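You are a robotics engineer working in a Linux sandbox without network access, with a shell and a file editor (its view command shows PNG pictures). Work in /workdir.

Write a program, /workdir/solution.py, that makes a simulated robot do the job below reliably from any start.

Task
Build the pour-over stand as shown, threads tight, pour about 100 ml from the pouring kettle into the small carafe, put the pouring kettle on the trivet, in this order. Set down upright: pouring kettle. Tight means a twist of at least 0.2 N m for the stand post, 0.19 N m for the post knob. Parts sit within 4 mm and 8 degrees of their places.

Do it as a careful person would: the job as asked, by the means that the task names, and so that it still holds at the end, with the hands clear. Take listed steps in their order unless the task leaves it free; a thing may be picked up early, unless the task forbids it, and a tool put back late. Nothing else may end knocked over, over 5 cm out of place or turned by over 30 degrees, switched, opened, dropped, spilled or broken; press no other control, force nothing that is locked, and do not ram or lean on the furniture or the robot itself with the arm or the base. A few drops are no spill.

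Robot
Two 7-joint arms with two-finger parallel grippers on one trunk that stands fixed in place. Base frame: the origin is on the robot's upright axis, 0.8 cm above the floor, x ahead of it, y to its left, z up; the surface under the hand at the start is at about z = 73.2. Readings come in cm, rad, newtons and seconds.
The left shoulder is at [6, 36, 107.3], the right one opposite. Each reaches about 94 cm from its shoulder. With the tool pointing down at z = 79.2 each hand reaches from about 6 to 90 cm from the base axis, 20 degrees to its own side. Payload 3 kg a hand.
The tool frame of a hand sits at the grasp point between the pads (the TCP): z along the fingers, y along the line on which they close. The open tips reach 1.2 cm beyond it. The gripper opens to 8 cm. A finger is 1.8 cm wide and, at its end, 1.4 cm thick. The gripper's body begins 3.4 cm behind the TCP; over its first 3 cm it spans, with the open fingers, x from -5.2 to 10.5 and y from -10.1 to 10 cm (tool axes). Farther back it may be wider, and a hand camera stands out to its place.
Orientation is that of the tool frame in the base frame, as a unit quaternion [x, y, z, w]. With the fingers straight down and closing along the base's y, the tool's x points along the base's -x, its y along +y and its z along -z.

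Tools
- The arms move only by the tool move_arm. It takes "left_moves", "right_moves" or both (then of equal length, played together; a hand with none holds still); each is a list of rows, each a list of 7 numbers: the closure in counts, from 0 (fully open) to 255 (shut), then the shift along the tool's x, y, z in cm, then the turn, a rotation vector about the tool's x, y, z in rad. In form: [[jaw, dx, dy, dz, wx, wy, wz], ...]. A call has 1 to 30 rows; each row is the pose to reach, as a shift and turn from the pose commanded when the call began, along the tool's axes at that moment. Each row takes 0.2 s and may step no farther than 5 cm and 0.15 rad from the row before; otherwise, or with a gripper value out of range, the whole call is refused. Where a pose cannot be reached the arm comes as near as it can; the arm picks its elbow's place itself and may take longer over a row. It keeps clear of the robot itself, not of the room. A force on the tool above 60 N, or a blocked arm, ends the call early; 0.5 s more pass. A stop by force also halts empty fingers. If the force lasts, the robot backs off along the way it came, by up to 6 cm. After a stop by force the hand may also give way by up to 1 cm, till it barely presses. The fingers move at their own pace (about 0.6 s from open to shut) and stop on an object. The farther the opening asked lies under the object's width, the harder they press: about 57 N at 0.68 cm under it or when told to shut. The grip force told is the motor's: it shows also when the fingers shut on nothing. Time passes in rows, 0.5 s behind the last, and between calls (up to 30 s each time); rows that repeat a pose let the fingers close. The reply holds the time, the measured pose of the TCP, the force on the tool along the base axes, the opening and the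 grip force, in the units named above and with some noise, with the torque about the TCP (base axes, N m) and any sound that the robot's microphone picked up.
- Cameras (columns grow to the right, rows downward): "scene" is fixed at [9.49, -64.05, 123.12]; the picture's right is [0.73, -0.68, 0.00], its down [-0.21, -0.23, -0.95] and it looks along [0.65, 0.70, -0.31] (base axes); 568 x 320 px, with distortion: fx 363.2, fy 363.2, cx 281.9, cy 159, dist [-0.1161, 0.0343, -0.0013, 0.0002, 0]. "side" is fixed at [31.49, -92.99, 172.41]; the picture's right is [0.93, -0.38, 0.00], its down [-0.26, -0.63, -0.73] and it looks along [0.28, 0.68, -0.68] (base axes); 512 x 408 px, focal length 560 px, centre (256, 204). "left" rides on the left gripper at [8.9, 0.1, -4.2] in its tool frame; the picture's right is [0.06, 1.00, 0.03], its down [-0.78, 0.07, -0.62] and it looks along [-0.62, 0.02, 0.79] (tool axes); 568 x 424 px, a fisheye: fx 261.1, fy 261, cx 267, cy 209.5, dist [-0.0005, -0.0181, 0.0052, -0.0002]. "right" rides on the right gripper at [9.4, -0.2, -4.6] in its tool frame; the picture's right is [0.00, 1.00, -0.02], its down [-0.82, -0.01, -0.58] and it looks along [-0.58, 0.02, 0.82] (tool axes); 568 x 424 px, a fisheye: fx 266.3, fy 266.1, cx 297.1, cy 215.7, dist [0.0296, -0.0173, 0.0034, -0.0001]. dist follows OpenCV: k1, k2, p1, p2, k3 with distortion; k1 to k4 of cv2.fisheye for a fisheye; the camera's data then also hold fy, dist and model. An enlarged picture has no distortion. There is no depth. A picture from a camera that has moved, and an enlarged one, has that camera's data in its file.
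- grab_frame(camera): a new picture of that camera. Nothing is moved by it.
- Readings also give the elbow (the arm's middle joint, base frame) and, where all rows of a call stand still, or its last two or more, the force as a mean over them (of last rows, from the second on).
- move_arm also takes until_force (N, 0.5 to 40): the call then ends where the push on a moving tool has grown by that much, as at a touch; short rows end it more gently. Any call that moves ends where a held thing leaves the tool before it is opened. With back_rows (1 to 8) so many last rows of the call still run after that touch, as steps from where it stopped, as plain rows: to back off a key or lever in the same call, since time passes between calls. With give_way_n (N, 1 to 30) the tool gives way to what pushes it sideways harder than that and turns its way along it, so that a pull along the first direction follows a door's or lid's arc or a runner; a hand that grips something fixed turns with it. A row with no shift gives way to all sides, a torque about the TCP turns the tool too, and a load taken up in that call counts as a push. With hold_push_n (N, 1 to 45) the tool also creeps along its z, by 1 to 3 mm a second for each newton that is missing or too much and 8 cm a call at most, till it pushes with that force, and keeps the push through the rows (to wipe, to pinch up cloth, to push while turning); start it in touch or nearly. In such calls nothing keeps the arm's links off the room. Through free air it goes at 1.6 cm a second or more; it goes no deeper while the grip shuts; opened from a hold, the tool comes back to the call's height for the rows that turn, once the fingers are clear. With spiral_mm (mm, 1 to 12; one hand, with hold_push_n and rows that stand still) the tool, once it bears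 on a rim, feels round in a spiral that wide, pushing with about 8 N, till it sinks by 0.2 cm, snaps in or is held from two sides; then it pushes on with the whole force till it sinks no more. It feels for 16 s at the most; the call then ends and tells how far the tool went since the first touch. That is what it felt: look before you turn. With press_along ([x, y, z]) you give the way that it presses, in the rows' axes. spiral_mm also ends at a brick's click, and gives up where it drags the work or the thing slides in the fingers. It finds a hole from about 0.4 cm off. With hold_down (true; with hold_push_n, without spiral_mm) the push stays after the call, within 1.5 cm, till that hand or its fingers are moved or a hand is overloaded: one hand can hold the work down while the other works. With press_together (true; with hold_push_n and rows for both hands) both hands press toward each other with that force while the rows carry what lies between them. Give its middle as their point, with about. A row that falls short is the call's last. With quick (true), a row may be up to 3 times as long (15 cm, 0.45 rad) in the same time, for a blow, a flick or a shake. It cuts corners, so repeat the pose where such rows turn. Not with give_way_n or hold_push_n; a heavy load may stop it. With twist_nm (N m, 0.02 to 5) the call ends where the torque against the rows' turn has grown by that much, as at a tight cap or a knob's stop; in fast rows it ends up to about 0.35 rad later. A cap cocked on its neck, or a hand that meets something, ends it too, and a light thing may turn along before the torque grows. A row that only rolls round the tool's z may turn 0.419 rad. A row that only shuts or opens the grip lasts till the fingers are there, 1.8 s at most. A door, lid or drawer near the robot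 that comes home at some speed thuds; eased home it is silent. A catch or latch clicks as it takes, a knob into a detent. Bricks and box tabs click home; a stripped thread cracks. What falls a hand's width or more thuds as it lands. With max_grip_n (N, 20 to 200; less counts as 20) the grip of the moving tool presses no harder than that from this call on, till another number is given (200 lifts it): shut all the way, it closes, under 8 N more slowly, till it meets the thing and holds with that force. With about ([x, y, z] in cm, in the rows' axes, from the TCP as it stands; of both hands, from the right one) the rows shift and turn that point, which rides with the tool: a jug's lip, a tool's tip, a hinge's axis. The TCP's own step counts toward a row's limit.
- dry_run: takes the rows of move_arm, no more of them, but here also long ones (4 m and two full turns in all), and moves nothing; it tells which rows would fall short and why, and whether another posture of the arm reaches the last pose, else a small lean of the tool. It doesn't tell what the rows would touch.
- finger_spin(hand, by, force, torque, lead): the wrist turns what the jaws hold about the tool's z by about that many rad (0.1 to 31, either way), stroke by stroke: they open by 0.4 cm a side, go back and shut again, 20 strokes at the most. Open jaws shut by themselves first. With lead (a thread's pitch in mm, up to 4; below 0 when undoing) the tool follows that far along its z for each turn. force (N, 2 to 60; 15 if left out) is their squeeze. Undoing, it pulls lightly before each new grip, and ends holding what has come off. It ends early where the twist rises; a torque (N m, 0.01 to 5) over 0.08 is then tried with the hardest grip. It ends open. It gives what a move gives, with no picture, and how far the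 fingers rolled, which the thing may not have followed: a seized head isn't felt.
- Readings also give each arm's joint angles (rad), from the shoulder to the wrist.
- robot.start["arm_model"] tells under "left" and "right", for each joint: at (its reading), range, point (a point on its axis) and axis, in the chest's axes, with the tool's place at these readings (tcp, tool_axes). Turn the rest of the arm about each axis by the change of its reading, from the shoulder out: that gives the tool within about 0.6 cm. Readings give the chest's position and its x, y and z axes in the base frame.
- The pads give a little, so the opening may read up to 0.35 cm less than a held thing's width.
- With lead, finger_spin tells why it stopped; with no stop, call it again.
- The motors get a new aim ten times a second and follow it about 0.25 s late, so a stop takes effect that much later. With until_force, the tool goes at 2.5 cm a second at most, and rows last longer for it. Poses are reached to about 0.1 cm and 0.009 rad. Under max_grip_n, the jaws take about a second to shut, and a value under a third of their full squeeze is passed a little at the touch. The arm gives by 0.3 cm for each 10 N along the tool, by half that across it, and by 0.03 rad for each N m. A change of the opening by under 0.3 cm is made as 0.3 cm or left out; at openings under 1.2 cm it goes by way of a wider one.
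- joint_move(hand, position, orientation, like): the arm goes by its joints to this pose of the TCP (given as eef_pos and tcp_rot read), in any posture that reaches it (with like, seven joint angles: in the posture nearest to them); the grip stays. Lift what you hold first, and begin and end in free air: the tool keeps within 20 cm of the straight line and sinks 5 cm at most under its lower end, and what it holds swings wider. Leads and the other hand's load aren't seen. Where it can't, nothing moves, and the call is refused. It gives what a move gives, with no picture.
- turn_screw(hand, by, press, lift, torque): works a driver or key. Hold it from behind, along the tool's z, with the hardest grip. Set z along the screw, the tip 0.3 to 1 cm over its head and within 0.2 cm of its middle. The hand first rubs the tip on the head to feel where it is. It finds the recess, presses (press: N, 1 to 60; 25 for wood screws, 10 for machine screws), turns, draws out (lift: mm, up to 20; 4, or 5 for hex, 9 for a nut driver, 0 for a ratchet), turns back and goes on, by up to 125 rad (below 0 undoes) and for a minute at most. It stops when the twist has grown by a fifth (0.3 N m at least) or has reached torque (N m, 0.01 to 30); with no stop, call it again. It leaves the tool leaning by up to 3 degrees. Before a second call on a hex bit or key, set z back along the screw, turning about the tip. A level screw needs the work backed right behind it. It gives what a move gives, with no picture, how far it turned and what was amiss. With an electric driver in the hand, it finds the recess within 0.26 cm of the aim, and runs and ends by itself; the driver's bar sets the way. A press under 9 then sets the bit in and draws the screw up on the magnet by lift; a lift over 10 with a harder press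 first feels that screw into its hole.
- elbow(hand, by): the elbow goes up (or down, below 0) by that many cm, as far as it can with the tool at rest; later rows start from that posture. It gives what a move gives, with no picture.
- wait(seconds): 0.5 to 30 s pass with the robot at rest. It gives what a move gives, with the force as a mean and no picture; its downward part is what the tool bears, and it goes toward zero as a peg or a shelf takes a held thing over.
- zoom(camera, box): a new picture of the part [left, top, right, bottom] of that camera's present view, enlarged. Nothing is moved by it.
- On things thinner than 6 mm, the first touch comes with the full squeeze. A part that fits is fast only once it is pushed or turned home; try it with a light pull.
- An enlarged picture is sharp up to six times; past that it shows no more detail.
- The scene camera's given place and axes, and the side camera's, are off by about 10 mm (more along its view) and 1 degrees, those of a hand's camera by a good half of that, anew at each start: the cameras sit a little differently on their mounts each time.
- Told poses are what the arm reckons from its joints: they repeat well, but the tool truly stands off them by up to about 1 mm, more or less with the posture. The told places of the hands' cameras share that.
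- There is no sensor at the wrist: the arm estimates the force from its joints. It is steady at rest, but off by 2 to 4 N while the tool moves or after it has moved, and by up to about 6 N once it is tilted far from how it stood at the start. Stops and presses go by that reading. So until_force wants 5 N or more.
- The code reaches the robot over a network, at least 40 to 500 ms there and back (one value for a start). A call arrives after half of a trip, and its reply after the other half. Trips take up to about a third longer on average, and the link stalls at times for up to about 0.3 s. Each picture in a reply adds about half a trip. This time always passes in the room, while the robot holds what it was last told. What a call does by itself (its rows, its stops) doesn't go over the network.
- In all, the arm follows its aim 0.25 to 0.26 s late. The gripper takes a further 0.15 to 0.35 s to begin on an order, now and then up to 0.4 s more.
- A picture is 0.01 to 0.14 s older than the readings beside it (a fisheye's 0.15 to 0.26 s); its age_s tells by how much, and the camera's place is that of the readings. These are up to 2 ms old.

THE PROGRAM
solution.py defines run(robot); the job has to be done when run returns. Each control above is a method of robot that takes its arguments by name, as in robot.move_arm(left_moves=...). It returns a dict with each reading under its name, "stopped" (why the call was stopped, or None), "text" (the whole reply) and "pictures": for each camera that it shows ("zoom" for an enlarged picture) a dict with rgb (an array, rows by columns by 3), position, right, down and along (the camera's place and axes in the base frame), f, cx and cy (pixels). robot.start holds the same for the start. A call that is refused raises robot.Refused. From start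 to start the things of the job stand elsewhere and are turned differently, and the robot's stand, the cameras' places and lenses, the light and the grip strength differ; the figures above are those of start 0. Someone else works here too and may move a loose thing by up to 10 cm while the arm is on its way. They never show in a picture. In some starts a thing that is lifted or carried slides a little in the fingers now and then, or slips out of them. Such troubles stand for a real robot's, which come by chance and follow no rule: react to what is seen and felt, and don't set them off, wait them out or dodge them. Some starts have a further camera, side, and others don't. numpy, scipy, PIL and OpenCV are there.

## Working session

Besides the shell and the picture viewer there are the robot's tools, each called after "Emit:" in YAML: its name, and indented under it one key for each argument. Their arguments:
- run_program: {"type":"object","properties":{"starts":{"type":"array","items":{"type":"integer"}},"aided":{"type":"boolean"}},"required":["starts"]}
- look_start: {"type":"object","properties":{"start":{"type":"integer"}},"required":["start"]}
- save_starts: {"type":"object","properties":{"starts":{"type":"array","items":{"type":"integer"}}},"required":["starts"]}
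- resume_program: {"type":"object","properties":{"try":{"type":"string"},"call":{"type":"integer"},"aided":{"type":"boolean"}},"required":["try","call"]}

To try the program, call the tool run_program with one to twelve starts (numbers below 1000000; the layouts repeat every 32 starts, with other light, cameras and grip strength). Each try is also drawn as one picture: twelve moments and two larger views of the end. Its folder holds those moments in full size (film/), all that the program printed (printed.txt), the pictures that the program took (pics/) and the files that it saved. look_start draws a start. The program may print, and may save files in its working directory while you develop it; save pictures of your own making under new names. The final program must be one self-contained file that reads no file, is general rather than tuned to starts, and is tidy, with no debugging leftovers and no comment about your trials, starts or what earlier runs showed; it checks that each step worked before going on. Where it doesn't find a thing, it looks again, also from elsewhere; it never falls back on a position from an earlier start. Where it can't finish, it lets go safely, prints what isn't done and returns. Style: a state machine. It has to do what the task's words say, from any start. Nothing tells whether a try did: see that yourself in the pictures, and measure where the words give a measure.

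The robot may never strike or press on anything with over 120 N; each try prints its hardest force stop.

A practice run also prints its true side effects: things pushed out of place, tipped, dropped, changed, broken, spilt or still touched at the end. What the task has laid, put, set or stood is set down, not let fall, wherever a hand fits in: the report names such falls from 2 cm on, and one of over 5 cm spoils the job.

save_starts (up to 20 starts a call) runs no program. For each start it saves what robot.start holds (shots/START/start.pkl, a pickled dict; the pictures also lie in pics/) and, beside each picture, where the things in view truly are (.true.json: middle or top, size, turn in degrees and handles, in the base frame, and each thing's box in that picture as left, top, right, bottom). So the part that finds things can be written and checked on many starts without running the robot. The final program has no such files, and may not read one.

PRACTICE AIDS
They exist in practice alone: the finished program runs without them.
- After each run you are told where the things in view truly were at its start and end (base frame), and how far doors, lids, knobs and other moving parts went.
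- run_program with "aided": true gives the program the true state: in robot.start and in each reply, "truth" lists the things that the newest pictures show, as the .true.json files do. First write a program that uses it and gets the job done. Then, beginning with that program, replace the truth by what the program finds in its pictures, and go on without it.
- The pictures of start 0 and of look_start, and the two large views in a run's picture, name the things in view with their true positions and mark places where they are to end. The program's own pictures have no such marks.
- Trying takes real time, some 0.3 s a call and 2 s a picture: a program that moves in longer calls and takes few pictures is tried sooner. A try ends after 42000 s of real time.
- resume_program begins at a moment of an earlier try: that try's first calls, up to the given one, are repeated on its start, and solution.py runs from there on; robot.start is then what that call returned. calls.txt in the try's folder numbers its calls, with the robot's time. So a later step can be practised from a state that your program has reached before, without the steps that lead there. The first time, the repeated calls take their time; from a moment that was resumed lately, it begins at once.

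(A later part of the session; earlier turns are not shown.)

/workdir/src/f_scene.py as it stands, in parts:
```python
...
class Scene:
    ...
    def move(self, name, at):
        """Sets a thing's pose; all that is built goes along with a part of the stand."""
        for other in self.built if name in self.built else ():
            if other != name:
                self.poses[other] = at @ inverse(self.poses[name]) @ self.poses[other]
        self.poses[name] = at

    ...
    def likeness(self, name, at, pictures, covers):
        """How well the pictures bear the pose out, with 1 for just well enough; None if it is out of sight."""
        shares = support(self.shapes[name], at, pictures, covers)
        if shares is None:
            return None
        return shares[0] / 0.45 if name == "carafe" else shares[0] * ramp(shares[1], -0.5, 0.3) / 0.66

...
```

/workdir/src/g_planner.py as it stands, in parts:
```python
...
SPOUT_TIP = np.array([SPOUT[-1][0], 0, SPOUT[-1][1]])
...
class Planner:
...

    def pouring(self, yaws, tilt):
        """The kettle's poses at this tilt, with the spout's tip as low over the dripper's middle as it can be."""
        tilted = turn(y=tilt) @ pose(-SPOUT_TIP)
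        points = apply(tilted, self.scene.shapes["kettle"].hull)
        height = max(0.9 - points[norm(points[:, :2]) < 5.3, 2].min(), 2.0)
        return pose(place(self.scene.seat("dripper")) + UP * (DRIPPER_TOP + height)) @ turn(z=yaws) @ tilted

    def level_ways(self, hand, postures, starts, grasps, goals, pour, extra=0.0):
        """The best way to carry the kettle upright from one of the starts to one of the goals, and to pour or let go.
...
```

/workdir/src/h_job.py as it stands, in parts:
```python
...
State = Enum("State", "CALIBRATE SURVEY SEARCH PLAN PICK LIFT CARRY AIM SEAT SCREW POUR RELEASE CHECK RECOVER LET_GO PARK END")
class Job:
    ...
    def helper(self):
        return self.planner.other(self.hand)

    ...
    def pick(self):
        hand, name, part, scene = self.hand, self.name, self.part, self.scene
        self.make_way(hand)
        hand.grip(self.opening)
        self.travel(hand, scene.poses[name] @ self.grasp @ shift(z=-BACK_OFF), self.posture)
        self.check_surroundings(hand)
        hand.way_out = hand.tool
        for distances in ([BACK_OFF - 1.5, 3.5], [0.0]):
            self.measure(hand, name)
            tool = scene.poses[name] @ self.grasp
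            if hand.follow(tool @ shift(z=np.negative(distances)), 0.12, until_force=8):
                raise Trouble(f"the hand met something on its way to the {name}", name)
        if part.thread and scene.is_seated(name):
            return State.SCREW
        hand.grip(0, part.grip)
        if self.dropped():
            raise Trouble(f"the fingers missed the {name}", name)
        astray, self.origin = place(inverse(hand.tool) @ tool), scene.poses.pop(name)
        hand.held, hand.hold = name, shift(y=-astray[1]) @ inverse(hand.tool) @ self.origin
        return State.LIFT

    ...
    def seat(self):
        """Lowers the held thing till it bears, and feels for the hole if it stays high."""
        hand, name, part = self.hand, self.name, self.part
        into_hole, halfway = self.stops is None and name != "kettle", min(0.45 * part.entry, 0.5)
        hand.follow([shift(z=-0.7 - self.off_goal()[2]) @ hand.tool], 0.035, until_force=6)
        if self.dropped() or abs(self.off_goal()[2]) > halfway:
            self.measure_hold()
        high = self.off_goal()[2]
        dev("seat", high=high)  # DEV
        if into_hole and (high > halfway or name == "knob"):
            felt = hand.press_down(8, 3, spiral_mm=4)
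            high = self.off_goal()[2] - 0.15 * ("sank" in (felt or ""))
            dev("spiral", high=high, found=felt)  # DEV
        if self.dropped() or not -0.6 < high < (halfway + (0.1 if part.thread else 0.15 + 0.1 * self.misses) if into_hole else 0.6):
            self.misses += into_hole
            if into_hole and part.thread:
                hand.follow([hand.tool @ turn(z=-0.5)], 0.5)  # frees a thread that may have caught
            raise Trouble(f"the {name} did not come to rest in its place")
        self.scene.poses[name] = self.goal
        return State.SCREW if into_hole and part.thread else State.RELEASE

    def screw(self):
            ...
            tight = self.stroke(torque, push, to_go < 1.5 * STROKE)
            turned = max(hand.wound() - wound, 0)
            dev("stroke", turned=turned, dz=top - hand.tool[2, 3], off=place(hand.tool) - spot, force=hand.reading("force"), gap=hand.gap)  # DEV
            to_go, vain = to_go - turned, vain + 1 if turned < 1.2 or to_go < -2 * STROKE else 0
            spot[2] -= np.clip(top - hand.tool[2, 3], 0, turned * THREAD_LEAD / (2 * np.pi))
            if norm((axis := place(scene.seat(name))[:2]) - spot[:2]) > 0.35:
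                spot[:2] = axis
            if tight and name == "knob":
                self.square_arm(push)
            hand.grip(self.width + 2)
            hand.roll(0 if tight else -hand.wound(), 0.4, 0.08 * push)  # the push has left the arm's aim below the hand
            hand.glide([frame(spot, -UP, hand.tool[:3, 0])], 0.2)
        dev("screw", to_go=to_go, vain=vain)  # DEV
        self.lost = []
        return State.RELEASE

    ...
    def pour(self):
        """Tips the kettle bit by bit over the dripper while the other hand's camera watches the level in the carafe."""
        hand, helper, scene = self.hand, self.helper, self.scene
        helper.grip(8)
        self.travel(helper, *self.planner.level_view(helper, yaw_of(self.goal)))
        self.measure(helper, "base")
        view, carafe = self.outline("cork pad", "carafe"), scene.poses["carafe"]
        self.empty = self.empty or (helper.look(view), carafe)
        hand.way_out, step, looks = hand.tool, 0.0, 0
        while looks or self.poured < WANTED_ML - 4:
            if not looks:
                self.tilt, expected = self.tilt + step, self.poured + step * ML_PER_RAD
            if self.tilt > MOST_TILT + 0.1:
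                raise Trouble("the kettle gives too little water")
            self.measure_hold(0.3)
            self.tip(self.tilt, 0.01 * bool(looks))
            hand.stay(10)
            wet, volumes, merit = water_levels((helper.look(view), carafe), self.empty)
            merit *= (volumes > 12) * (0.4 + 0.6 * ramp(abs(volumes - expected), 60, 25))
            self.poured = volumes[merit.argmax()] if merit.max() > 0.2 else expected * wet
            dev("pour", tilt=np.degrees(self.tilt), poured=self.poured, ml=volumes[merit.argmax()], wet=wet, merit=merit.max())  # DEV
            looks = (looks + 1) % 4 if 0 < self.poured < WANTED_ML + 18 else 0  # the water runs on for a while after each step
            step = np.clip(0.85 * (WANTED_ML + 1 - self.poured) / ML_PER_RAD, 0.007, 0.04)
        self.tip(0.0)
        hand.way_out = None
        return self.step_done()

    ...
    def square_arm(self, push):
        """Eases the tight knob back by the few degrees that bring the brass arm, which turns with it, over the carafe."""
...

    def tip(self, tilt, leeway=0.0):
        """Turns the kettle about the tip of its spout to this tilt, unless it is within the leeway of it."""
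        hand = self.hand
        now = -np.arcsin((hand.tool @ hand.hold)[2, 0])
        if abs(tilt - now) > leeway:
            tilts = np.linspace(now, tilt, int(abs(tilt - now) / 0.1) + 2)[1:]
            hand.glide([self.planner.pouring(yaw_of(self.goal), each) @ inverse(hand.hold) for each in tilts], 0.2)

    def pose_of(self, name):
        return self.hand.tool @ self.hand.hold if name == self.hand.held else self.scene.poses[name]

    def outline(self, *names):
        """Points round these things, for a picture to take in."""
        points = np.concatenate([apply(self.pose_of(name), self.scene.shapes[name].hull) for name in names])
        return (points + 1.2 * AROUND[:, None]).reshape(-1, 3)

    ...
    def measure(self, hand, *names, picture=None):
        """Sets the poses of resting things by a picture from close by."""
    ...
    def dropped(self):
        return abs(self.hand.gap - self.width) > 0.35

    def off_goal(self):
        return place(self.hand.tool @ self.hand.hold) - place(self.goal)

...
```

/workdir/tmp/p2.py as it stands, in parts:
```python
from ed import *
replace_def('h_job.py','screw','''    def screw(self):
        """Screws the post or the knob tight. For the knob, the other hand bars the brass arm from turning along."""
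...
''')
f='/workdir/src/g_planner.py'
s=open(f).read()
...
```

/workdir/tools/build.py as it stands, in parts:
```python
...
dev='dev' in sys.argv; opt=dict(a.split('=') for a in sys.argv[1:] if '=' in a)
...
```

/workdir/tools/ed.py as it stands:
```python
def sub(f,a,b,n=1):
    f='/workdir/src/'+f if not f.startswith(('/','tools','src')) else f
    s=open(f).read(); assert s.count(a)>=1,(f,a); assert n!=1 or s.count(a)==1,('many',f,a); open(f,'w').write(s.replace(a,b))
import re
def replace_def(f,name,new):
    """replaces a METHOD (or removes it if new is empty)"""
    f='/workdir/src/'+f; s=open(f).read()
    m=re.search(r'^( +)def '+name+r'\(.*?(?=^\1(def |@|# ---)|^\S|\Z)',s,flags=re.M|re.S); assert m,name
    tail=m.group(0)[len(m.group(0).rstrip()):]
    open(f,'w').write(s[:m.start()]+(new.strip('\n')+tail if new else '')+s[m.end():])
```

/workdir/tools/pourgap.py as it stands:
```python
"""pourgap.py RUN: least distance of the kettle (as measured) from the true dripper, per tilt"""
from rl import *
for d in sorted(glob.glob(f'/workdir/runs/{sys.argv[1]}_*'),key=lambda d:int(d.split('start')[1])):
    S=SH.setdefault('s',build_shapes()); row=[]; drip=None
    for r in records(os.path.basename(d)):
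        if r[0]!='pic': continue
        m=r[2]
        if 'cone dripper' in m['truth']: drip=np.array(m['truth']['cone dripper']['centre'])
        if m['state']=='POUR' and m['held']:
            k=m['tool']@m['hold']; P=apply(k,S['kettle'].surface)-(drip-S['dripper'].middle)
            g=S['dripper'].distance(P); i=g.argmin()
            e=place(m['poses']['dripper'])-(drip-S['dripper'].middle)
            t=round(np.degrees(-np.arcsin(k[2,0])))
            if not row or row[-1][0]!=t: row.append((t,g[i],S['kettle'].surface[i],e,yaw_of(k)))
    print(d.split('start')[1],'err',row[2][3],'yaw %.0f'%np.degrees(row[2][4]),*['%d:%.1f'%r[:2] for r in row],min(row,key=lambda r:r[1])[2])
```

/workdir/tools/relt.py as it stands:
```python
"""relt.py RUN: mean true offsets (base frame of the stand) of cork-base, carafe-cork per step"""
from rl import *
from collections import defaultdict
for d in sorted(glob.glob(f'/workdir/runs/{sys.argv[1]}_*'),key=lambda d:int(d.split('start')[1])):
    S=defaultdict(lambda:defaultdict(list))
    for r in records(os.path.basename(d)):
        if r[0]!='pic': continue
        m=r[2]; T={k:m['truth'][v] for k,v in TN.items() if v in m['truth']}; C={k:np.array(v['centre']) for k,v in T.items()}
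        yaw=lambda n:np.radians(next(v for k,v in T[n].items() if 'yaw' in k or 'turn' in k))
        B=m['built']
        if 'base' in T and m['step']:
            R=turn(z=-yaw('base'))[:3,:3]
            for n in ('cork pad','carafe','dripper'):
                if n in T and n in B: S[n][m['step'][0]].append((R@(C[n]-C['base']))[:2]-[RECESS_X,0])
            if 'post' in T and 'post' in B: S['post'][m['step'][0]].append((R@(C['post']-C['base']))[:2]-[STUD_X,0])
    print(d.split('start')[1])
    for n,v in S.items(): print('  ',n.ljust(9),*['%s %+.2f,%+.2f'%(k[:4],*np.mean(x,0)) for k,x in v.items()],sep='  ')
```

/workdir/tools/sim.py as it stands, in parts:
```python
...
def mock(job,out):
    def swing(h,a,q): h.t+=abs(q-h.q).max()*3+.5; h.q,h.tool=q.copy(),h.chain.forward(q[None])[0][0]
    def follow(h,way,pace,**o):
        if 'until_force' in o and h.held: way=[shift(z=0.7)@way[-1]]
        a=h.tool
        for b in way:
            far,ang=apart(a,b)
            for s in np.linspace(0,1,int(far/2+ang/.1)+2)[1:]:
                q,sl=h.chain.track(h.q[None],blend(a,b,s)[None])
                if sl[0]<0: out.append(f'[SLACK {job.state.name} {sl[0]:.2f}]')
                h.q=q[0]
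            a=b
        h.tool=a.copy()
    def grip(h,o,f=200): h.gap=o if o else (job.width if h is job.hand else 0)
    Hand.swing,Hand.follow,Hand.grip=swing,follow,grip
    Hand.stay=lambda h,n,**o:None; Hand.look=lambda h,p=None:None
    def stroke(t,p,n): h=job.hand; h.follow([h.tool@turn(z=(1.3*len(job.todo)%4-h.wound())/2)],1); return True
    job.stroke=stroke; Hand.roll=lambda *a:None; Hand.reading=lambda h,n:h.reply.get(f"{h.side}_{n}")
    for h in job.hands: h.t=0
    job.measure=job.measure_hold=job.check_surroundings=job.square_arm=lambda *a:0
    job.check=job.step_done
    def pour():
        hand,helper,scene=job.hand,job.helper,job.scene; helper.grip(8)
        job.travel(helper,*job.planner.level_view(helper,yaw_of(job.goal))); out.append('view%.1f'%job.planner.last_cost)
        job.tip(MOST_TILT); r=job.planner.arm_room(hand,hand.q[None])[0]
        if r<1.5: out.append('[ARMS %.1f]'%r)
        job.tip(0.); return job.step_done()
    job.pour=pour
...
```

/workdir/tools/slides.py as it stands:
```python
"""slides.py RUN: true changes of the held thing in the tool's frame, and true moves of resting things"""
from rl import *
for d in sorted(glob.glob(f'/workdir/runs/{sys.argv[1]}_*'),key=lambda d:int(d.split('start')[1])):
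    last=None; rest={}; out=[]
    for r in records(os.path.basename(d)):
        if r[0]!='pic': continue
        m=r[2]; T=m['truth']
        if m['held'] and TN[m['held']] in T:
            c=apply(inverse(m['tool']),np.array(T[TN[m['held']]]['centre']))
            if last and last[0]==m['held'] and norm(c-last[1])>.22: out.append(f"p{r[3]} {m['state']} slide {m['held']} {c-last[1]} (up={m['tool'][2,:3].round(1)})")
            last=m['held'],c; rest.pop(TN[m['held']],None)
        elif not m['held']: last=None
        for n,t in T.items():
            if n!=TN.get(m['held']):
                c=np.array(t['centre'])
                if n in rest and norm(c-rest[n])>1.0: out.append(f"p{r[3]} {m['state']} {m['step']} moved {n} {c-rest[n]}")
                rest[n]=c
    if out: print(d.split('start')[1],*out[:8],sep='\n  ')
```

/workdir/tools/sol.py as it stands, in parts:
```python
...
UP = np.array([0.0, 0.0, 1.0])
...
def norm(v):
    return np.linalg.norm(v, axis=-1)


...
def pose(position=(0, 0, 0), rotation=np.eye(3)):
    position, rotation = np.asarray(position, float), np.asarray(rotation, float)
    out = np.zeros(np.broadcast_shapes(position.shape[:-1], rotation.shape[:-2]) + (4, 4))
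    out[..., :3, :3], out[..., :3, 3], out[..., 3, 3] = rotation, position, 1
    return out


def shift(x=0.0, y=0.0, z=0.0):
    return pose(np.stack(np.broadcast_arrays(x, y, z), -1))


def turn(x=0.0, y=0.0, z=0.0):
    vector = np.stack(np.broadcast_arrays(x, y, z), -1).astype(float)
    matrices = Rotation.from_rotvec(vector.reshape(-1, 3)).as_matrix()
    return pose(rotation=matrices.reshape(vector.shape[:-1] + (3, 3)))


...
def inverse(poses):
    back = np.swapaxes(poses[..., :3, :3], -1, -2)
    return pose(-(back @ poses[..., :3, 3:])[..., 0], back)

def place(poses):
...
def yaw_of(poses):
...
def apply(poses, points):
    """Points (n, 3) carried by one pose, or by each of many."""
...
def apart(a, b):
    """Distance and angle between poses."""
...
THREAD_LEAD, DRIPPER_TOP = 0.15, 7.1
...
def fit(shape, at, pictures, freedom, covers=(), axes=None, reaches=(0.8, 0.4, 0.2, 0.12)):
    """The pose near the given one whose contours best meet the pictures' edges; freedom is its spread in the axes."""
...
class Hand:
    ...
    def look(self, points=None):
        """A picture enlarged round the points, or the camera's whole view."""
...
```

View /workdir/tmp/a.png

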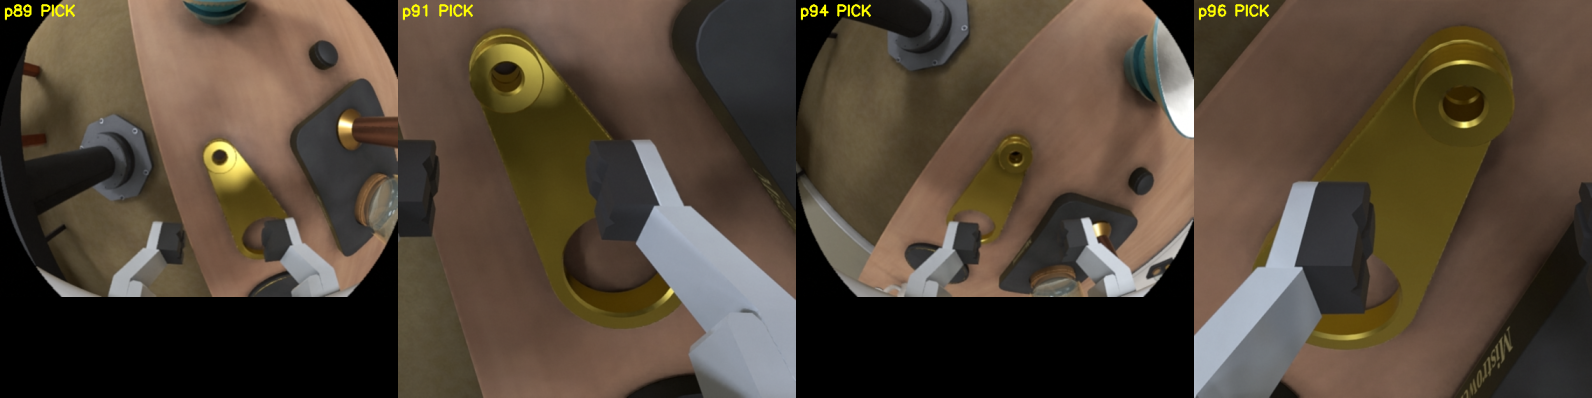

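```bash
cd /workdir && cp -r src tmp/src_050 && PYTHONPATH=tools python - <<'EOF'
from ed import *
replace_def('g_planner.py','pouring','''    def pouring(self, yaws, tilt):
        """The kettle's poses at this tilt, with the spout's tip near the dripper's middle and the spout 1 cm off its rim."""
        tilted = shift(-0.7) @ turn(y=tilt) @ pose(-SPOUT_TIP)
        points = apply(tilted, self.scene.shapes["kettle"].surface[::5])
        outside = np.maximum(norm(points[:, :2]) - self.scene.shapes["dripper"].high[0], 0)
        height = np.max(np.sqrt(1 - outside[outside < 1] ** 2) - points[outside < 1, 2], initial=2.0)
        return pose(place(self.scene.seat("dripper")) + UP * (DRIPPER_TOP + height)) @ turn(z=yaws) @ tilted
''')
sub('h_job.py','''        self.measure(helper, "base")
        view, carafe = self.outline("cork pad", "carafe"), scene.poses["carafe"]
''','''        base = scene.poses["base"]
        self.measure(helper, "base")
        view, carafe = self.outline("cork pad", "carafe"), scene.poses["carafe"]
        if apart(base, scene.poses["base"])[0] < 1:
            scene.move("base", base)  # so low a view tells the distance too poorly to aim the spout by
''')
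replace_def('h_job.py','square_arm','''    def square_arm(self):
        """While the tight knob is held, the other hand nudges the brass arm's ring to right over the carafe."""
        scene, covers, seat = self.scene, self.covers("brass arm"), self.scene.seat("brass arm")
        for _ in range(3):
            pictures = [hand.look(self.outline("brass arm")) for hand in self.hands]
            poses = [fit(scene.shapes["brass arm"], at, pictures, (0.15, 0.15, 0.1, 0.005, 0.01, 0.1), covers, at, (0.4, 0.2, 0.1))
                     for at in seat @ turn(z=np.arange(-0.12, 0.05, 0.04))]
            merit = [scene.likeness("brass arm", at, pictures, covers) or 0 for at in poses]
            yaw = yaw_of(inverse(seat) @ poses[np.argmax(merit)])
            dev("square", yaw=np.degrees(yaw), like=max(merit))  # DEV
            if yaw > -0.015 or max(merit) < 0.7:
                return
            self.helper.follow([seat @ turn(z=min(-yaw, 0.06)) @ inverse(seat) @ self.helper.tool], 0.05, until_force=12)
''')
sub('h_job.py','self.square_arm(push)','self.square_arm()')
sub('h_job.py','''            if hand.follow(tool @ shift(z=np.negative(distances)), 0.12, until_force=8):
''','''            way = tool @ shift(z=np.negative(distances))
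            if hand.follow(way, 0.12, until_force=8) and apart(hand.tool, way[-1])[0] > 0.3:
''')
sub('h_job.py','''        hand.follow([shift(z=-0.7 - self.off_goal()[2]) @ hand.tool], 0.035, until_force=6)
        if self.dropped() or''','''        for _ in range(1 if into_hole else 2):
            if self.off_goal()[2] > 0.35:
                hand.follow([shift(z=-0.7 - self.off_goal()[2]) @ hand.tool], 0.035, until_force=6)
        if self.dropped() or''')
sub('h_job.py','''        self.scene.poses[name] = self.goal
        return State.SCREW if''','''        if into_hole and name == "dripper":
            self.centre_ring()
        self.scene.poses[name] = self.goal
        return State.SCREW if''')
sub('h_job.py','''    def tip(self, tilt, leeway=0.0):''','''    def centre_ring(self):
        """Draws the ring back over the carafe by the dripper in it, if setting that in has pushed the brass arm the loosening way."""
        base = self.scene.poses["base"]
        aside = (inverse(base) @ self.pose_of("dripper"))[1, 3]
        dev("ring", aside=aside)  # DEV
        if aside > 0.25:
            self.hand.follow([pose(-aside * base[:3, 1]) @ self.hand.tool], 0.035, until_force=8)

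    def tip(self, tilt, leeway=0.0):''')
EOF
python tools/build.py dev && cd tools && timeout 550 python sim.py 2>&1 | tail -20
```

```text
2078 lines
0 cork:R2.5 cara:R2.0 post:Rv8.1 post:R1.6 bras:R2.6 knob:L2.2 stop2.6 drip:L1.7 kett:R3.2 view3.2 | swing 120 cpu 21
1 cork:L2.4 cara:L2.4 post:Lv8.4 post:L1.6 bras:L1.8 knob:L2.1 stop2.4 drip:L1.7 kett:R3.2 view3.2 | swing 125 cpu 18
2 cara:Lv6.3 cork:L5.3 cara:R1.6 post:Rv20.4 post:Rv8.0 post:R1.7 bras:L1.7 knob:L2.2 stop3.5 drip:L1.7 kett:R3.7 view3.7 | swing 150 cpu 35
3 cork:L4.0 cara:L1.6 post:Lv18.7 post:Lv10.4 post:L1.6 bras:L2.6 knob:L2.1 stop2.7 drip:L1.8 kett:L3.6 view3.6 | swing 122 cpu 28
4 cork:R2.3 cara:L2.1 drip:Lv6.4 post:Lv9.4 post:L2.1 bras:L2.8 knob:L3.3 stop3.3 drip:L1.7 kett:R3.2 view3.2 | swing 144 cpu 22
5 cork:L2.1 cara:L2.2 drip:Rv6.7 post:Lv11.3 post:L1.7 bras:L1.7 knob:L2.1 stop2.9 drip:R1.8 kett:R3.3 view3.3 | swing 145 cpu 28
6 cork:R2.2 cara:L2.3 post:Lv15.3 post:Rv8.4 post:L1.7 bras:L2.1 knob:Lv7.8 knob:L2.3 stop3.1 drip:L1.7 kett:R7.6 view7.6 | swing 141 cpu 23
7 cork:L2.0 cara:L1.6 drip:Lv6.9 post:Lv24.3 post:Lv11.6 post:L1.9 bras:R2.8 knob:Lv10.6 knob:L2.1 stop2.6 drip:R1.7 kett:R3.9 view3.9 | swing 166 cpu 39
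8 cork:R2.2 cara:R1.6 post:Rv11.6 post:R1.7 bras:R1.7 knob:R2.1 stop4.8 drip:R2.1 kett:R3.3 view3.3 | swing 112 cpu 19
9 cork:R2.0 cara:R1.8 post:Rv8.2 post:R1.6 bras:R1.7 knob:R2.1 stop4.9 drip:R1.9 kett:R6.0 view6.0 | swing 121 cpu 21
10 cork:L1.8 cara:L1.5 post:Lv10.5 post:L1.7 bras:L1.7 knob:L2.1 stop2.7 drip:L1.8 kett:R3.2 view3.2 | swing 116 cpu 20
11 knob:Lv7.7 cork:L2.4 cara:L1.9 post:Lv13.9 post:L1.6 bras:L2.0 knob:L2.1 stop2.7 drip:L1.8 kett:R3.2 view3.2 | swing 134 cpu 20
12 cork:L3.6 cara:R1.6 post:Lv11.8 post:R1.6 bras:R2.4 drip:Lv6.5 knob:Lv7.7 knob:L2.1 stop3.3 drip:L1.7 kett:R3.6 view3.6 | swing 178 cpu 26
13 cork:L2.9 cara:L2.0 post:Lv8.7 post:L1.7 bras:L1.7 drip:Lv6.8 knob:Lv10.0 knob:L2.2 stop3.0 drip:L1.7 kett:Rv8.0 kett:R3.2 view3.2 | swing 172 cpu 26
14 cork:R1.8 cara:L2.0 post:Lv13.5 post:L1.9 bras:L5.2 knob:L2.5 stop3.2 drip:L1.7 kett:R3.7 view3.7 | swing 123 cpu 20
15 cork:L2.4 cara:L3.0 post:Lv14.5 post:L1.7 bras:L2.9 knob:L2.2 stop3.3 drip:L1.7 kett:R3.2 view3.2 | swing 131 cpu 17
```

```bash
cd /workdir && grep -c "centre_ring" solution.py && ls runs | tail -2
```

```text
2
050_start4
050_start7
```

Emit:
run_program:
  starts: [35,37,38,40,41,42,43,45]
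  aided: true

```text
start 35: the program ran to its end; ended at 1051 s after 562 calls; force stops 0; side effects: none; picture: runs/051_start35/film.png
truly, at the start (base frame, cm): cork pad middle [64.7, 41.9, 75.6], turned 124.0 degrees; small carafe middle [67.3, 27.8, 81.0], turned 48.0 degrees; brass arm middle [61.8, 12.7, 75.9], turned -87.0 degrees; cone dripper middle [74.9, 44.2, 78.4], turned -90.0 degrees; stand post middle [52.0, 42.1, 76.2], turned 62.0 degrees; post knob middle [54.9, 34.0, 75.8], turned -155.0 degrees; pouring kettle middle [79.1, -12.0, 80.0], turned 114.0 degrees; trivet top [63.7, -2.0, 75.6], turned -179.0 degrees
truly, at the end (base frame, cm): cork pad middle [74.4, 11.7, 77.0], turned 76.0 degrees; small carafe middle [74.5, 11.7, 83.5], turned 45.0 degrees; brass arm middle [73.5, 15.5, 92.4], turned -79.0 degrees; cone dripper middle [74.3, 11.7, 93.8], turned -168.0 degrees; stand post middle [72.5, 20.8, 85.6], turned -70.0 degrees; post knob middle [72.5, 20.8, 94.3], turned -167.0 degrees; pouring kettle middle [64.2, -2.6, 80.8], turned 136.0 degrees; trivet top [63.7, -2.0, 75.6], turned -179.0 degrees
truly, parts that move: sample box inner wall turns from 90 (shut) to 0 (open) degrees: -0 at the start, -0 to -0 on the way, -0 at the end; sample box wall top turns from 90 (shut) to 0 (open) degrees: -0 at the start, -0 to -0 on the way, -0 at the end; sample box front wall turns from 90 (shut) to 0 (open) degrees: -0 at the start, -0 to -0 on the way, -0 at the end; sample box left front ear turns from 90 (shut) to 0 (open) degrees: -0 at the start, -0 to -0 on the way, -0 at the end; sample box right front ear turns from 90 (shut) to 0 (open) degrees: -0 at the start, -0 to -0 on the way, -0 at the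 end
Trouble in LIFT: the brass arm sags in the fingers
poured 98 cpu 76

start 37: the program ran to its end; ended at 1155 s after 561 calls; force stops 1, the hardest at 60 N; side effects: none; picture: runs/051_start37/film.png
truly, at the start (base frame, cm): cork pad middle [59.7, 18.9, 74.9], turned -106.0 degrees; small carafe middle [61.8, 36.4, 80.3], turned -125.0 degrees; brass arm middle [56.7, 7.5, 75.2], turned -70.0 degrees; cone dripper middle [70.3, 22.7, 77.8], turned 102.0 degrees; stand post middle [84.3, 22.6, 75.6], turned 54.0 degrees; post knob middle [59.0, 26.8, 75.1], turned 11.0 degrees; pouring kettle middle [65.4, -24.3, 79.3], turned 9.0 degrees; trivet top [60.0, -9.5, 74.9], turned 167.0 degrees; trivet middle [60.0, -9.5, 74.6], turned -103.0 degrees
truly, at the end (base frame, cm): cork pad middle [71.5, 2.2, 76.3], turned -155.0 degrees; small carafe middle [71.5, 2.0, 82.8], turned 132.0 degrees; brass arm middle [72.3, 6.0, 91.7], turned -100.0 degrees; cone dripper middle [71.6, 2.1, 93.1], turned 123.0 degrees; stand post middle [73.2, 11.3, 85.0], turned -150.0 degrees; post knob middle [73.2, 11.3, 93.7], turned -2.0 degrees; pouring kettle middle [59.4, -9.5, 80.1], turned 0.0 degrees; trivet top [60.0, -9.5, 74.9], turned 167.0 degrees
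truly, parts that move: sample box inner wall turns from 90 (shut) to 0 (open) degrees: -0 at the start, -0 to -0 on the way, -0 at the end; sample box wall top turns from 90 (shut) to 0 (open) degrees: -0 at the start, -0 to -0 on the way, -0 at the end; sample box front wall turns from 90 (shut) to 0 (open) degrees: -0 at the start, -0 to -0 on the way, -0 at the end; sample box left front ear turns from 90 (shut) to 0 (open) degrees: -0 at the start, -0 to -0 on the way, -0 at the end; sample box right front ear turns from 90 (shut) to 0 (open) degrees: -0 at the start, -0 to -0 on the way, -0 at the end; sample box left side turns from 90 (shut) to 0 (open) degrees: -0 at the start, -0 to -0 on the way, -0 at the end; sample box right side turns from 90 (shut) to 0 (open) degrees: -0 at the start, -0 to -0 on the way, -0 at the end; sample box back wall turns from 90 (shut) to 0 (open) degrees: -0 at the start, -0 to -0 on the way, -0 at the end
poured 97 cpu 74

start 38: the program ran to its end; ended at 1055 s after 599 calls; force stops 0; side effects: none; picture: runs/051_start38/film.png
truly, at the start (base frame, cm): cork pad middle [63.3, 16.2, 74.2], turned 178.0 degrees; small carafe middle [84.6, 28.1, 79.6], turned 121.0 degrees; brass arm middle [63.9, 2.7, 74.5], turned -95.0 degrees; cone dripper middle [85.0, 15.5, 77.0], turned -131.0 degrees; stand post middle [73.3, 28.0, 74.9], turned 27.0 degrees; post knob middle [70.3, 12.2, 74.4], turned 2.0 degrees; pouring kettle middle [76.1, -29.2, 78.6], turned -6.0 degrees; trivet top [63.6, -15.4, 74.2], turned -170.0 degrees
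truly, at the end (base frame, cm): cork pad middle [77.0, -3.5, 75.6], turned 175.0 degrees; small carafe middle [77.1, -3.5, 82.1], turned 51.0 degrees; brass arm middle [76.6, 0.5, 91.0], turned -85.0 degrees; cone dripper middle [77.0, -3.3, 92.3], turned -142.0 degrees; stand post middle [76.1, 5.8, 84.2], turned 147.0 degrees; post knob middle [76.1, 5.8, 92.9], turned 9.0 degrees; pouring kettle middle [63.4, -15.1, 79.4], turned -46.0 degrees; trivet top [63.6, -15.4, 74.2], turned -170.0 degrees
truly, parts that move: sample box inner wall turns from 90 (shut) to 0 (open) degrees: -0 at the start, -0 to -0 on the way, -0 at the end; sample box wall top turns from 90 (shut) to 0 (open) degrees: -0 at the start, -0 to -0 on the way, -0 at the end; sample box front wall turns from 90 (shut) to 0 (open) degrees: -0 at the start, -0 to -0 on the way, -0 at the end; sample box left front ear turns from 90 (shut) to 0 (open) degrees: -0 at the start, -0 to -0 on the way, -0 at the end; sample box right front ear turns from 90 (shut) to 0 (open) degrees: -0 at the start, -0 to -0 on the way, -0 at the end; sample box left side turns from 90 (shut) to 0 (open) degrees: -0 at the start, -0 to -0 on the way, -0 at the end
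Trouble in CHECK: the cork pad is not in its place
Trouble in PICK: the post has been moved
Trouble in PICK: the fingers missed the knob
poured 97 cpu 73

start 40: the program ran to its end; ended at 930 s after 504 calls; force stops 0; side effects: none; picture: runs/051_start40/film.png
truly, at the start (base frame, cm): cork pad middle [63.4, -7.0, 74.0], turned -89.0 degrees; small carafe middle [67.0, 5.3, 79.5], turned -16.0 degrees; brass arm middle [58.6, -17.2, 74.3], turned -96.0 degrees; cone dripper middle [85.3, -9.8, 76.9], turned -164.0 degrees; stand post middle [72.1, -9.5, 74.7], turned 28.0 degrees; post knob middle [61.5, 1.0, 74.3], turned -115.0 degrees; pouring kettle middle [58.5, -51.6, 78.4], turned 9.0 degrees; trivet top [56.0, -34.2, 74.0], turned 147.0 degrees; trivet middle [56.0, -34.2, 73.7], turned -123.0 degrees
truly, at the end (base frame, cm): cork pad middle [70.9, -25.7, 75.4], turned -100.0 degrees; small carafe middle [70.9, -25.8, 82.0], turned -31.0 degrees; brass arm middle [73.5, -23.0, 90.8], turned -136.0 degrees; cone dripper middle [70.8, -25.6, 92.2], turned 136.0 degrees; stand post middle [77.4, -19.2, 84.1], turned 122.0 degrees; post knob middle [77.4, -19.2, 92.8], turned 169.0 degrees; pouring kettle middle [55.6, -34.4, 79.2], turned 1.0 degrees; trivet top [56.0, -34.2, 74.0], turned 147.0 degrees
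truly, parts that move: sample box inner wall turns from 90 (shut) to 0 (open) degrees: -0 at the start, -0 to -0 on the way, -0 at the end; sample box wall top turns from 90 (shut) to 0 (open) degrees: -0 at the start, -0 to -0 on the way, -0 at the end; sample box left front ear turns from 90 (shut) to 0 (open) degrees: -0 at the start, -0 to -0 on the way, -0 at the end; sample box front wall turns from 90 (shut) to 0 (open) degrees: -0 at the start, -0 to -0 on the way, -0 at the end; sample box right front ear turns from 90 (shut) to 0 (open) degrees: -0 at the start, -0 to -0 on the way, -0 at the end; sample box left side turns from 90 (shut) to 0 (open) degrees: -0 at the start, -0 to -0 on the way, -0 at the end
poured 100 cpu 58

start 41: the program ran to its end; ended at 835 s after 498 calls; force stops 0; side effects: none; picture: runs/051_start41/film.png
truly, at the start (base frame, cm): cork pad middle [60.9, -3.4, 75.6], turned -94.0 degrees; small carafe middle [71.5, 6.7, 81.1], turned 127.0 degrees; brass arm middle [57.9, -15.1, 75.9], turned -98.0 degrees; cone dripper middle [87.2, -0.7, 78.5], turned 92.0 degrees; stand post middle [67.4, -2.2, 76.4], turned -33.0 degrees; post knob middle [59.4, 9.4, 75.9], turned -79.0 degrees; pouring kettle middle [73.1, -45.7, 80.1], turned 112.0 degrees; trivet top [58.0, -33.1, 75.7], turned -178.0 degrees
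truly, at the end (base frame, cm): cork pad middle [70.9, -22.8, 77.0], turned -143.0 degrees; small carafe middle [70.9, -22.8, 83.6], turned 73.0 degrees; brass arm middle [73.5, -19.8, 92.4], turned -130.0 degrees; cone dripper middle [71.0, -22.8, 93.8], turned 98.0 degrees; stand post middle [76.9, -15.7, 85.7], turned -65.0 degrees; post knob middle [76.9, -15.7, 94.4], turned -119.0 degrees; pouring kettle middle [58.4, -32.6, 80.9], turned -133.0 degrees; trivet top [58.0, -33.1, 75.7], turned -178.0 degrees
truly, parts that move: sample box inner wall turns from 90 (shut) to 0 (open) degrees: -0 at the start, -0 to -0 on the way, -0 at the end; sample box wall top turns from 90 (shut) to 0 (open) degrees: -0 at the start, -0 to -0 on the way, -0 at the end; sample box left front ear turns from 90 (shut) to 0 (open) degrees: -0 at the start, -0 to -0 on the way, -0 at the end; sample box front wall turns from 90 (shut) to 0 (open) degrees: -0 at the start, -0 to -0 on the way, -0 at the end; sample box right front ear turns from 90 (shut) to 0 (open) degrees: -0 at the start, -0 to -0 on the way, -0 at the end; sample box right side turns from 90 (shut) to 0 (open) degrees: -0 at the start, -0 to -0 on the way, -0 at the end
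poured 100 cpu 56

start 42: the program ran to its end; ended at 259 s after 132 calls; force stops 0; side effects: po post on the floor; picture: runs/051_start42/film.png
truly, at the start (base frame, cm): cork pad middle [54.7, 26.9, 74.7], turned -76.0 degrees; small carafe middle [76.6, 37.3, 80.2], turned -38.0 degrees; brass arm middle [58.3, 14.7, 75.0], turned -75.0 degrees; cone dripper middle [71.3, 48.0, 77.6], turned -47.0 degrees; stand post middle [51.7, 42.5, 75.4], turned 131.0 degrees; post knob middle [69.7, 35.9, 75.0], turned -145.0 degrees; pouring kettle middle [72.8, -8.3, 79.1], turned -158.0 degrees; trivet top [64.6, 0.1, 74.8], turned -168.0 degrees
truly, at the end (base frame, cm): cork pad middle [74.2, 14.6, 76.1], turned -68.0 degrees; small carafe middle [74.4, 14.6, 82.7], turned -64.0 degrees; brass arm middle [58.3, 14.7, 75.0], turned -75.0 degrees; cone dripper middle [71.3, 48.0, 77.6], turned -47.0 degrees; stand post middle [41.5, 20.0, 1.4], turned 20.0 degrees; post knob middle [69.7, 35.9, 75.0], turned -145.0 degrees; pouring kettle middle [72.8, -8.3, 79.1], turned -158.0 degrees; trivet top [64.6, 0.1, 74.8], turned -168.0 degrees; stand base middle [73.1, 17.6, 75.5], turned -70.0 degrees; trivet middle [64.6, 0.1, 74.4], turned -78.0 degrees
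truly, parts that move: sample box inner wall turns from 90 (shut) to 0 (open) degrees: -0 at the start, -0 to -0 on the way, -0 at the end; sample box wall top turns from 90 (shut) to 0 (open) degrees: -0 at the start, -0 to -0 on the way, -0 at the end; sample box front wall turns from 90 (shut) to 0 (open) degrees: -0 at the start, -0 to -0 on the way, -0 at the end; sample box left front ear turns from 90 (shut) to 0 (open) degrees: -0 at the start, -0 to -0 on the way, -0 at the end
Trouble in PICK: the cork pad is not where it was
Trouble in LIFT: the left hand did not arrive: stopped in row 9 (left hand): the held thing left the tool; the commanded pose is now the measured one
Trouble in SEARCH: no free way was found for the left arm
Trouble in SEARCH: no free way was found for the left arm
Trouble in SEARCH: no free way was found for the left arm
Trouble in SEARCH: no free way was found for the left arm
poured 0 cpu 36

start 43: the program ran to its end; ended at 957 s after 546 calls; force stops 0; side effects: none; picture: runs/051_start43/film.png
truly, at the start (base frame, cm): cork pad middle [61.7, 36.0, 74.9], turned -94.0 degrees; small carafe middle [70.4, 48.7, 80.4], turned 112.0 degrees; brass arm middle [53.3, 37.4, 75.2], turned 113.0 degrees; cone dripper middle [72.5, 34.4, 77.8], turned -75.0 degrees; stand post middle [58.9, 48.3, 75.4], turned 125.0 degrees; post knob middle [82.3, 21.4, 75.1], turned -123.0 degrees; pouring kettle middle [71.3, -10.7, 79.3], turned -168.0 degrees; trivet top [62.1, 1.5, 74.9], turned 171.0 degrees
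truly, at the end (base frame, cm): cork pad middle [71.3, 14.4, 76.3], turned -82.0 degrees; small carafe middle [71.2, 14.3, 82.8], turned 65.0 degrees; brass arm middle [70.6, 18.2, 91.7], turned -76.0 degrees; cone dripper middle [71.6, 14.4, 93.1], turned -64.0 degrees; stand post middle [69.3, 23.5, 85.0], turned 104.0 degrees; post knob middle [69.3, 23.5, 93.7], turned -120.0 degrees; pouring kettle middle [62.5, 2.0, 80.1], turned -135.0 degrees; trivet top [62.1, 1.5, 74.9], turned 171.0 degrees
truly, parts that move: sample box inner wall turns from 90 (shut) to 0 (open) degrees: -0 at the start, -0 to -0 on the way, -0 at the end; sample box wall top turns from 90 (shut) to 0 (open) degrees: -0 at the start, -0 to -0 on the way, -0 at the end; sample box front wall turns from 90 (shut) to 0 (open) degrees: -0 at the start, -0 to -0 on the way, -0 at the end; sample box left front ear turns from 90 (shut) to 0 (open) degrees: -0 at the start, -0 to -0 on the way, -0 at the end; sample box right front ear turns from 90 (shut) to 0 (open) degrees: -0 at the start, -0 to -0 on the way, -0 at the end; sample box left side turns from 90 (shut) to 0 (open) degrees: -0 at the start, -0 to -0 on the way, -0 at the end; sample box right side turns from 90 (shut) to 0 (open) degrees: -0 at the start, -0 to -0 on the way, -0 at the end; sample box right back ear turns from 90 (shut) to 0 (open) degrees: 0 at the start, 0 to 0 on the way, 0 at the end
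Trouble in PLAN: no way was found to take the post
poured 101 cpu 68

start 45: the program ran to its end; ended at 973 s after 568 calls; force stops 0; side effects: none; picture: runs/051_start45/film.png
truly, at the start (base frame, cm): cork pad middle [78.7, 22.1, 75.4], turned -175.0 degrees; small carafe middle [72.4, 31.1, 80.8], turned -115.0 degrees; brass arm middle [62.3, 2.2, 75.7], turned -68.0 degrees; cone dripper middle [88.9, 13.0, 78.2], turned -4.0 degrees; stand post middle [68.0, 23.7, 76.1], turned 113.0 degrees; post knob middle [92.4, 30.9, 75.6], turned 142.0 degrees; pouring kettle middle [83.0, -28.6, 79.8], turned -12.0 degrees; trivet top [65.1, -14.7, 75.4], turned 172.0 degrees
truly, at the end (base frame, cm): cork pad middle [76.5, 0.5, 76.8], turned 17.0 degrees; small carafe middle [76.6, 0.3, 83.3], turned 162.0 degrees; brass arm middle [77.2, 4.4, 92.2], turned -99.0 degrees; cone dripper middle [76.6, 0.6, 93.5], turned 15.0 degrees; stand post middle [78.0, 9.7, 85.4], turned -100.0 degrees; post knob middle [78.0, 9.7, 94.1], turned 119.0 degrees; pouring kettle middle [64.5, -14.5, 80.6], turned -15.0 degrees; trivet top [65.1, -14.7, 75.4], turned 172.0 degrees
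truly, parts that move: sample box inner wall turns from 90 (shut) to 0 (open) degrees: -0 at the start, -0 to -0 on the way, -0 at the end; sample box wall top turns from 90 (shut) to 0 (open) degrees: -0 at the start, -0 to -0 on the way, -0 at the end; sample box front wall turns from 90 (shut) to 0 (open) degrees: -0 at the start, -0 to -0 on the way, -0 at the end; sample box right front ear turns from 90 (shut) to 0 (open) degrees: -0 at the start, -0 to -0 on the way, -0 at the end; sample box right side turns from 90 (shut) to 0 (open) degrees: -0 at the start, -0 to -0 on the way, -0 at the end; sample box left front ear turns from 90 (shut) to 0 (open) degrees: -0 at the start, -0 to -0 on the way, -0 at the end; sample box left side turns from 90 (shut) to 0 (open) degrees: -0 at the start, -0 to -0 on the way, -0 at the end
poured 100 cpu 74
```

```bash
cd /workdir && cd tools && python slides.py 051; for f in ../runs/051_*/log.txt; do echo $f | cut -c9-20; grep -h "square\|armyaw\|ring p" $f | tr -d '\n'; echo; done; python pourgap.py 051 2>&1 | cut -c1-200; python relt.py 051 | grep -v "cork pad\|  post  " | awk '{print $1, $(NF-1), $NF}' | tr '\n' ';'
```

```text
35
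  p93 AIM slide knob [0.07 0.04 0.32] (up=[-0. -0. -1.])
  p123 AIM slide dripper [0.12 0.01 0.45] (up=[ 0.   0.5 -0.9])
  p149 POUR slide kettle [-0.26  0.02  0.09] (up=[ 0.7 -0.5 -0.5])
37
  p33 AIM slide carafe [0.1  0.09 0.5 ] (up=[-0.3 -0.  -1. ])
  p78 SCREW ['post'] moved cork pad [-1.4  0.3  0. ]
  p78 SCREW ['post'] moved small carafe [-1.5  0.2  0. ]
  p84 AIM slide brass arm [0.14 0.15 0.47] (up=[ 0.  0. -1.])
  p93 AIM slide knob [-0.08  0.    0.24] (up=[ 0. -0. -1.])
38
  p97 SEARCH ['knob'] moved post knob [-5.5 -0.3  0. ]
40
  p39 AIM slide post [-0.04  0.09 -0.29] (up=[ 1. -0.  0.])
  p107 AIM slide dripper [-0.2   0.11 -0.01] (up=[ 0.   0.5 -0.9])
  p171 AIM slide kettle [-0.41 -0.05  0.26] (up=[ 0.7  0.2 -0.7])
41
  p62 SCREW ['post'] moved cork pad [-0.7  0.8  0. ]
  p62 SCREW ['post'] moved small carafe [-0.6  0.8  0. ]
42
  p18 PICK ['cork pad'] moved cork pad [7.1 5.2 0. ]
45
  p20 AIM slide cork pad [-0.03  0.23 -0.01] (up=[ 0. -0. -1.])
  p128 PICK ['water'] moved sample tin [ 2.  -8.6  0. ]
  p130 AIM ['water'] moved sample tin [-2.   8.6  0. ]
051_start35/
    square p113 yaw=-2.03 like=1.41    square p115 yaw=-1.87 like=1.39    square p117 yaw=-1.41 like=1.37    armyaw p118 rot=[-0.02  0.01 -0.77]    ring p128 aside=-0.01
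051_start37/
    square p115 yaw=-5.36 like=1.4    square p117 yaw=-3.89 like=1.4    square p119 yaw=-0.79 like=1.39    armyaw p120 rot=[0.02 0.   1.02]    ring p128 aside=-0.05
051_start38/
    square p125 yaw=-2.19 like=1.36    square p127 yaw=-1.84 like=1.36    square p129 yaw=-1.38 like=1.32    armyaw p130 rot=[ 0.02  0.01 -0.53]    ring p138 aside=0.02
051_start40/
    square p101 yaw=-0.6 like=1.44    armyaw p102 rot=[ 0.01  0.   -0.29]    ring p110 aside=0.05
051_start41/
    square p99 yaw=-3.32 like=1.39    square p101 yaw=-1.34 like=1.38    square p103 yaw=-0.05 like=1.39    armyaw p104 rot=[0.01 0.   4.75]    ring p112 aside=0.07
051_start42/

051_start43/
    square p110 yaw=0.74 like=1.41    armyaw p111 rot=[ 0.01 -0.    1.33]    ring p120 aside=-0.14
051_start45/
    square p114 yaw=-0.18 like=1.23    armyaw p115 rot=[0.   0.02 0.59]    ring p124 aside=0.07
35 err [ 0.01  0.12 -0.21] yaw -30 0:0.7 5:0.9 8:0.8 10:0.8 12:0.9 15:0.8 17:0.9 19:0.9 22:0.8 24:0.9 26:0.9 29:0.9 31:0.7 33:0.9 34:1.1 [6.04 0.04 1.8 ]
37 err [ 0.12  0.13 -0.36] yaw 135 0:0.7 6:0.8 8:0.7 10:0.7 13:0.7 15:0.7 17:0.7 20:0.7 22:0.7 24:0.7 27:0.7 29:0.7 31:0.6 33:0.8 [7.45 0.04 5.65]
38 err [ 0.15 -0.01 -0.22] yaw 105 0:0.9 6:0.9 8:0.9 10:0.9 12:0.8 15:0.9 17:0.8 19:0.9 22:0.9 24:0.8 26:1.0 29:0.8 31:0.7 33:1.0 [ 7.42 -0.04  5.52]
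40 err [ 0.06 -0.09 -0.02] yaw 135 0:1.0 6:1.0 8:1.0 11:1.0 12:1.0 15:1.0 17:1.0 19:1.0 22:1.0 24:1.0 26:1.0 29:1.0 31:0.9 33:1.1 34:1.2 [7.42 0.04 5.52]
41 err [ 0.08  0.17 -0.2 ] yaw -30 0:0.9 6:0.8 8:0.8 10:0.8 13:0.9 15:0.8 17:0.9 19:0.9 22:0.8 24:0.9 26:0.7 29:0.9 31:0.8 33:1.0 34:1.0 [ 7.4  -0.11  5.52]
Traceback (most recent call last):
  File "/workdir/tools/pourgap.py", line 15, in <module>
    print(d.split('start')[1],'err',row[2][3],'yaw %.0f'%np.degrees(row[2][4]),*['%d:%.1f'%r[:2] for r in row],min(row,key=lambda r:r[1])[2])
                                    ~~~^^^
IndexError: list index out of range
35 35 35;carafe kett +0.15,+0.14;dripper kett +0.11,-0.06;37 37 37;carafe kett +0.40,+0.06;dripper kett +0.28,+0.14;38 38 38;carafe kett +0.27,+0.05;dripper kett +0.06,-0.03;40 40 40;carafe kett +0.20,+0.14;dripper kett +0.13,-0.07;41 41 41;carafe kett +0.28,-0.14;dripper kett +0.21,-0.06;42 42 42;carafe post +0.21,+0.20;43 43 43;carafe kett +0.30,-0.10;dripper kett +0.29,+0.31;45 45 45;carafe kett +0.37,+0.14;dripper kett +0.07,+0.09;
```

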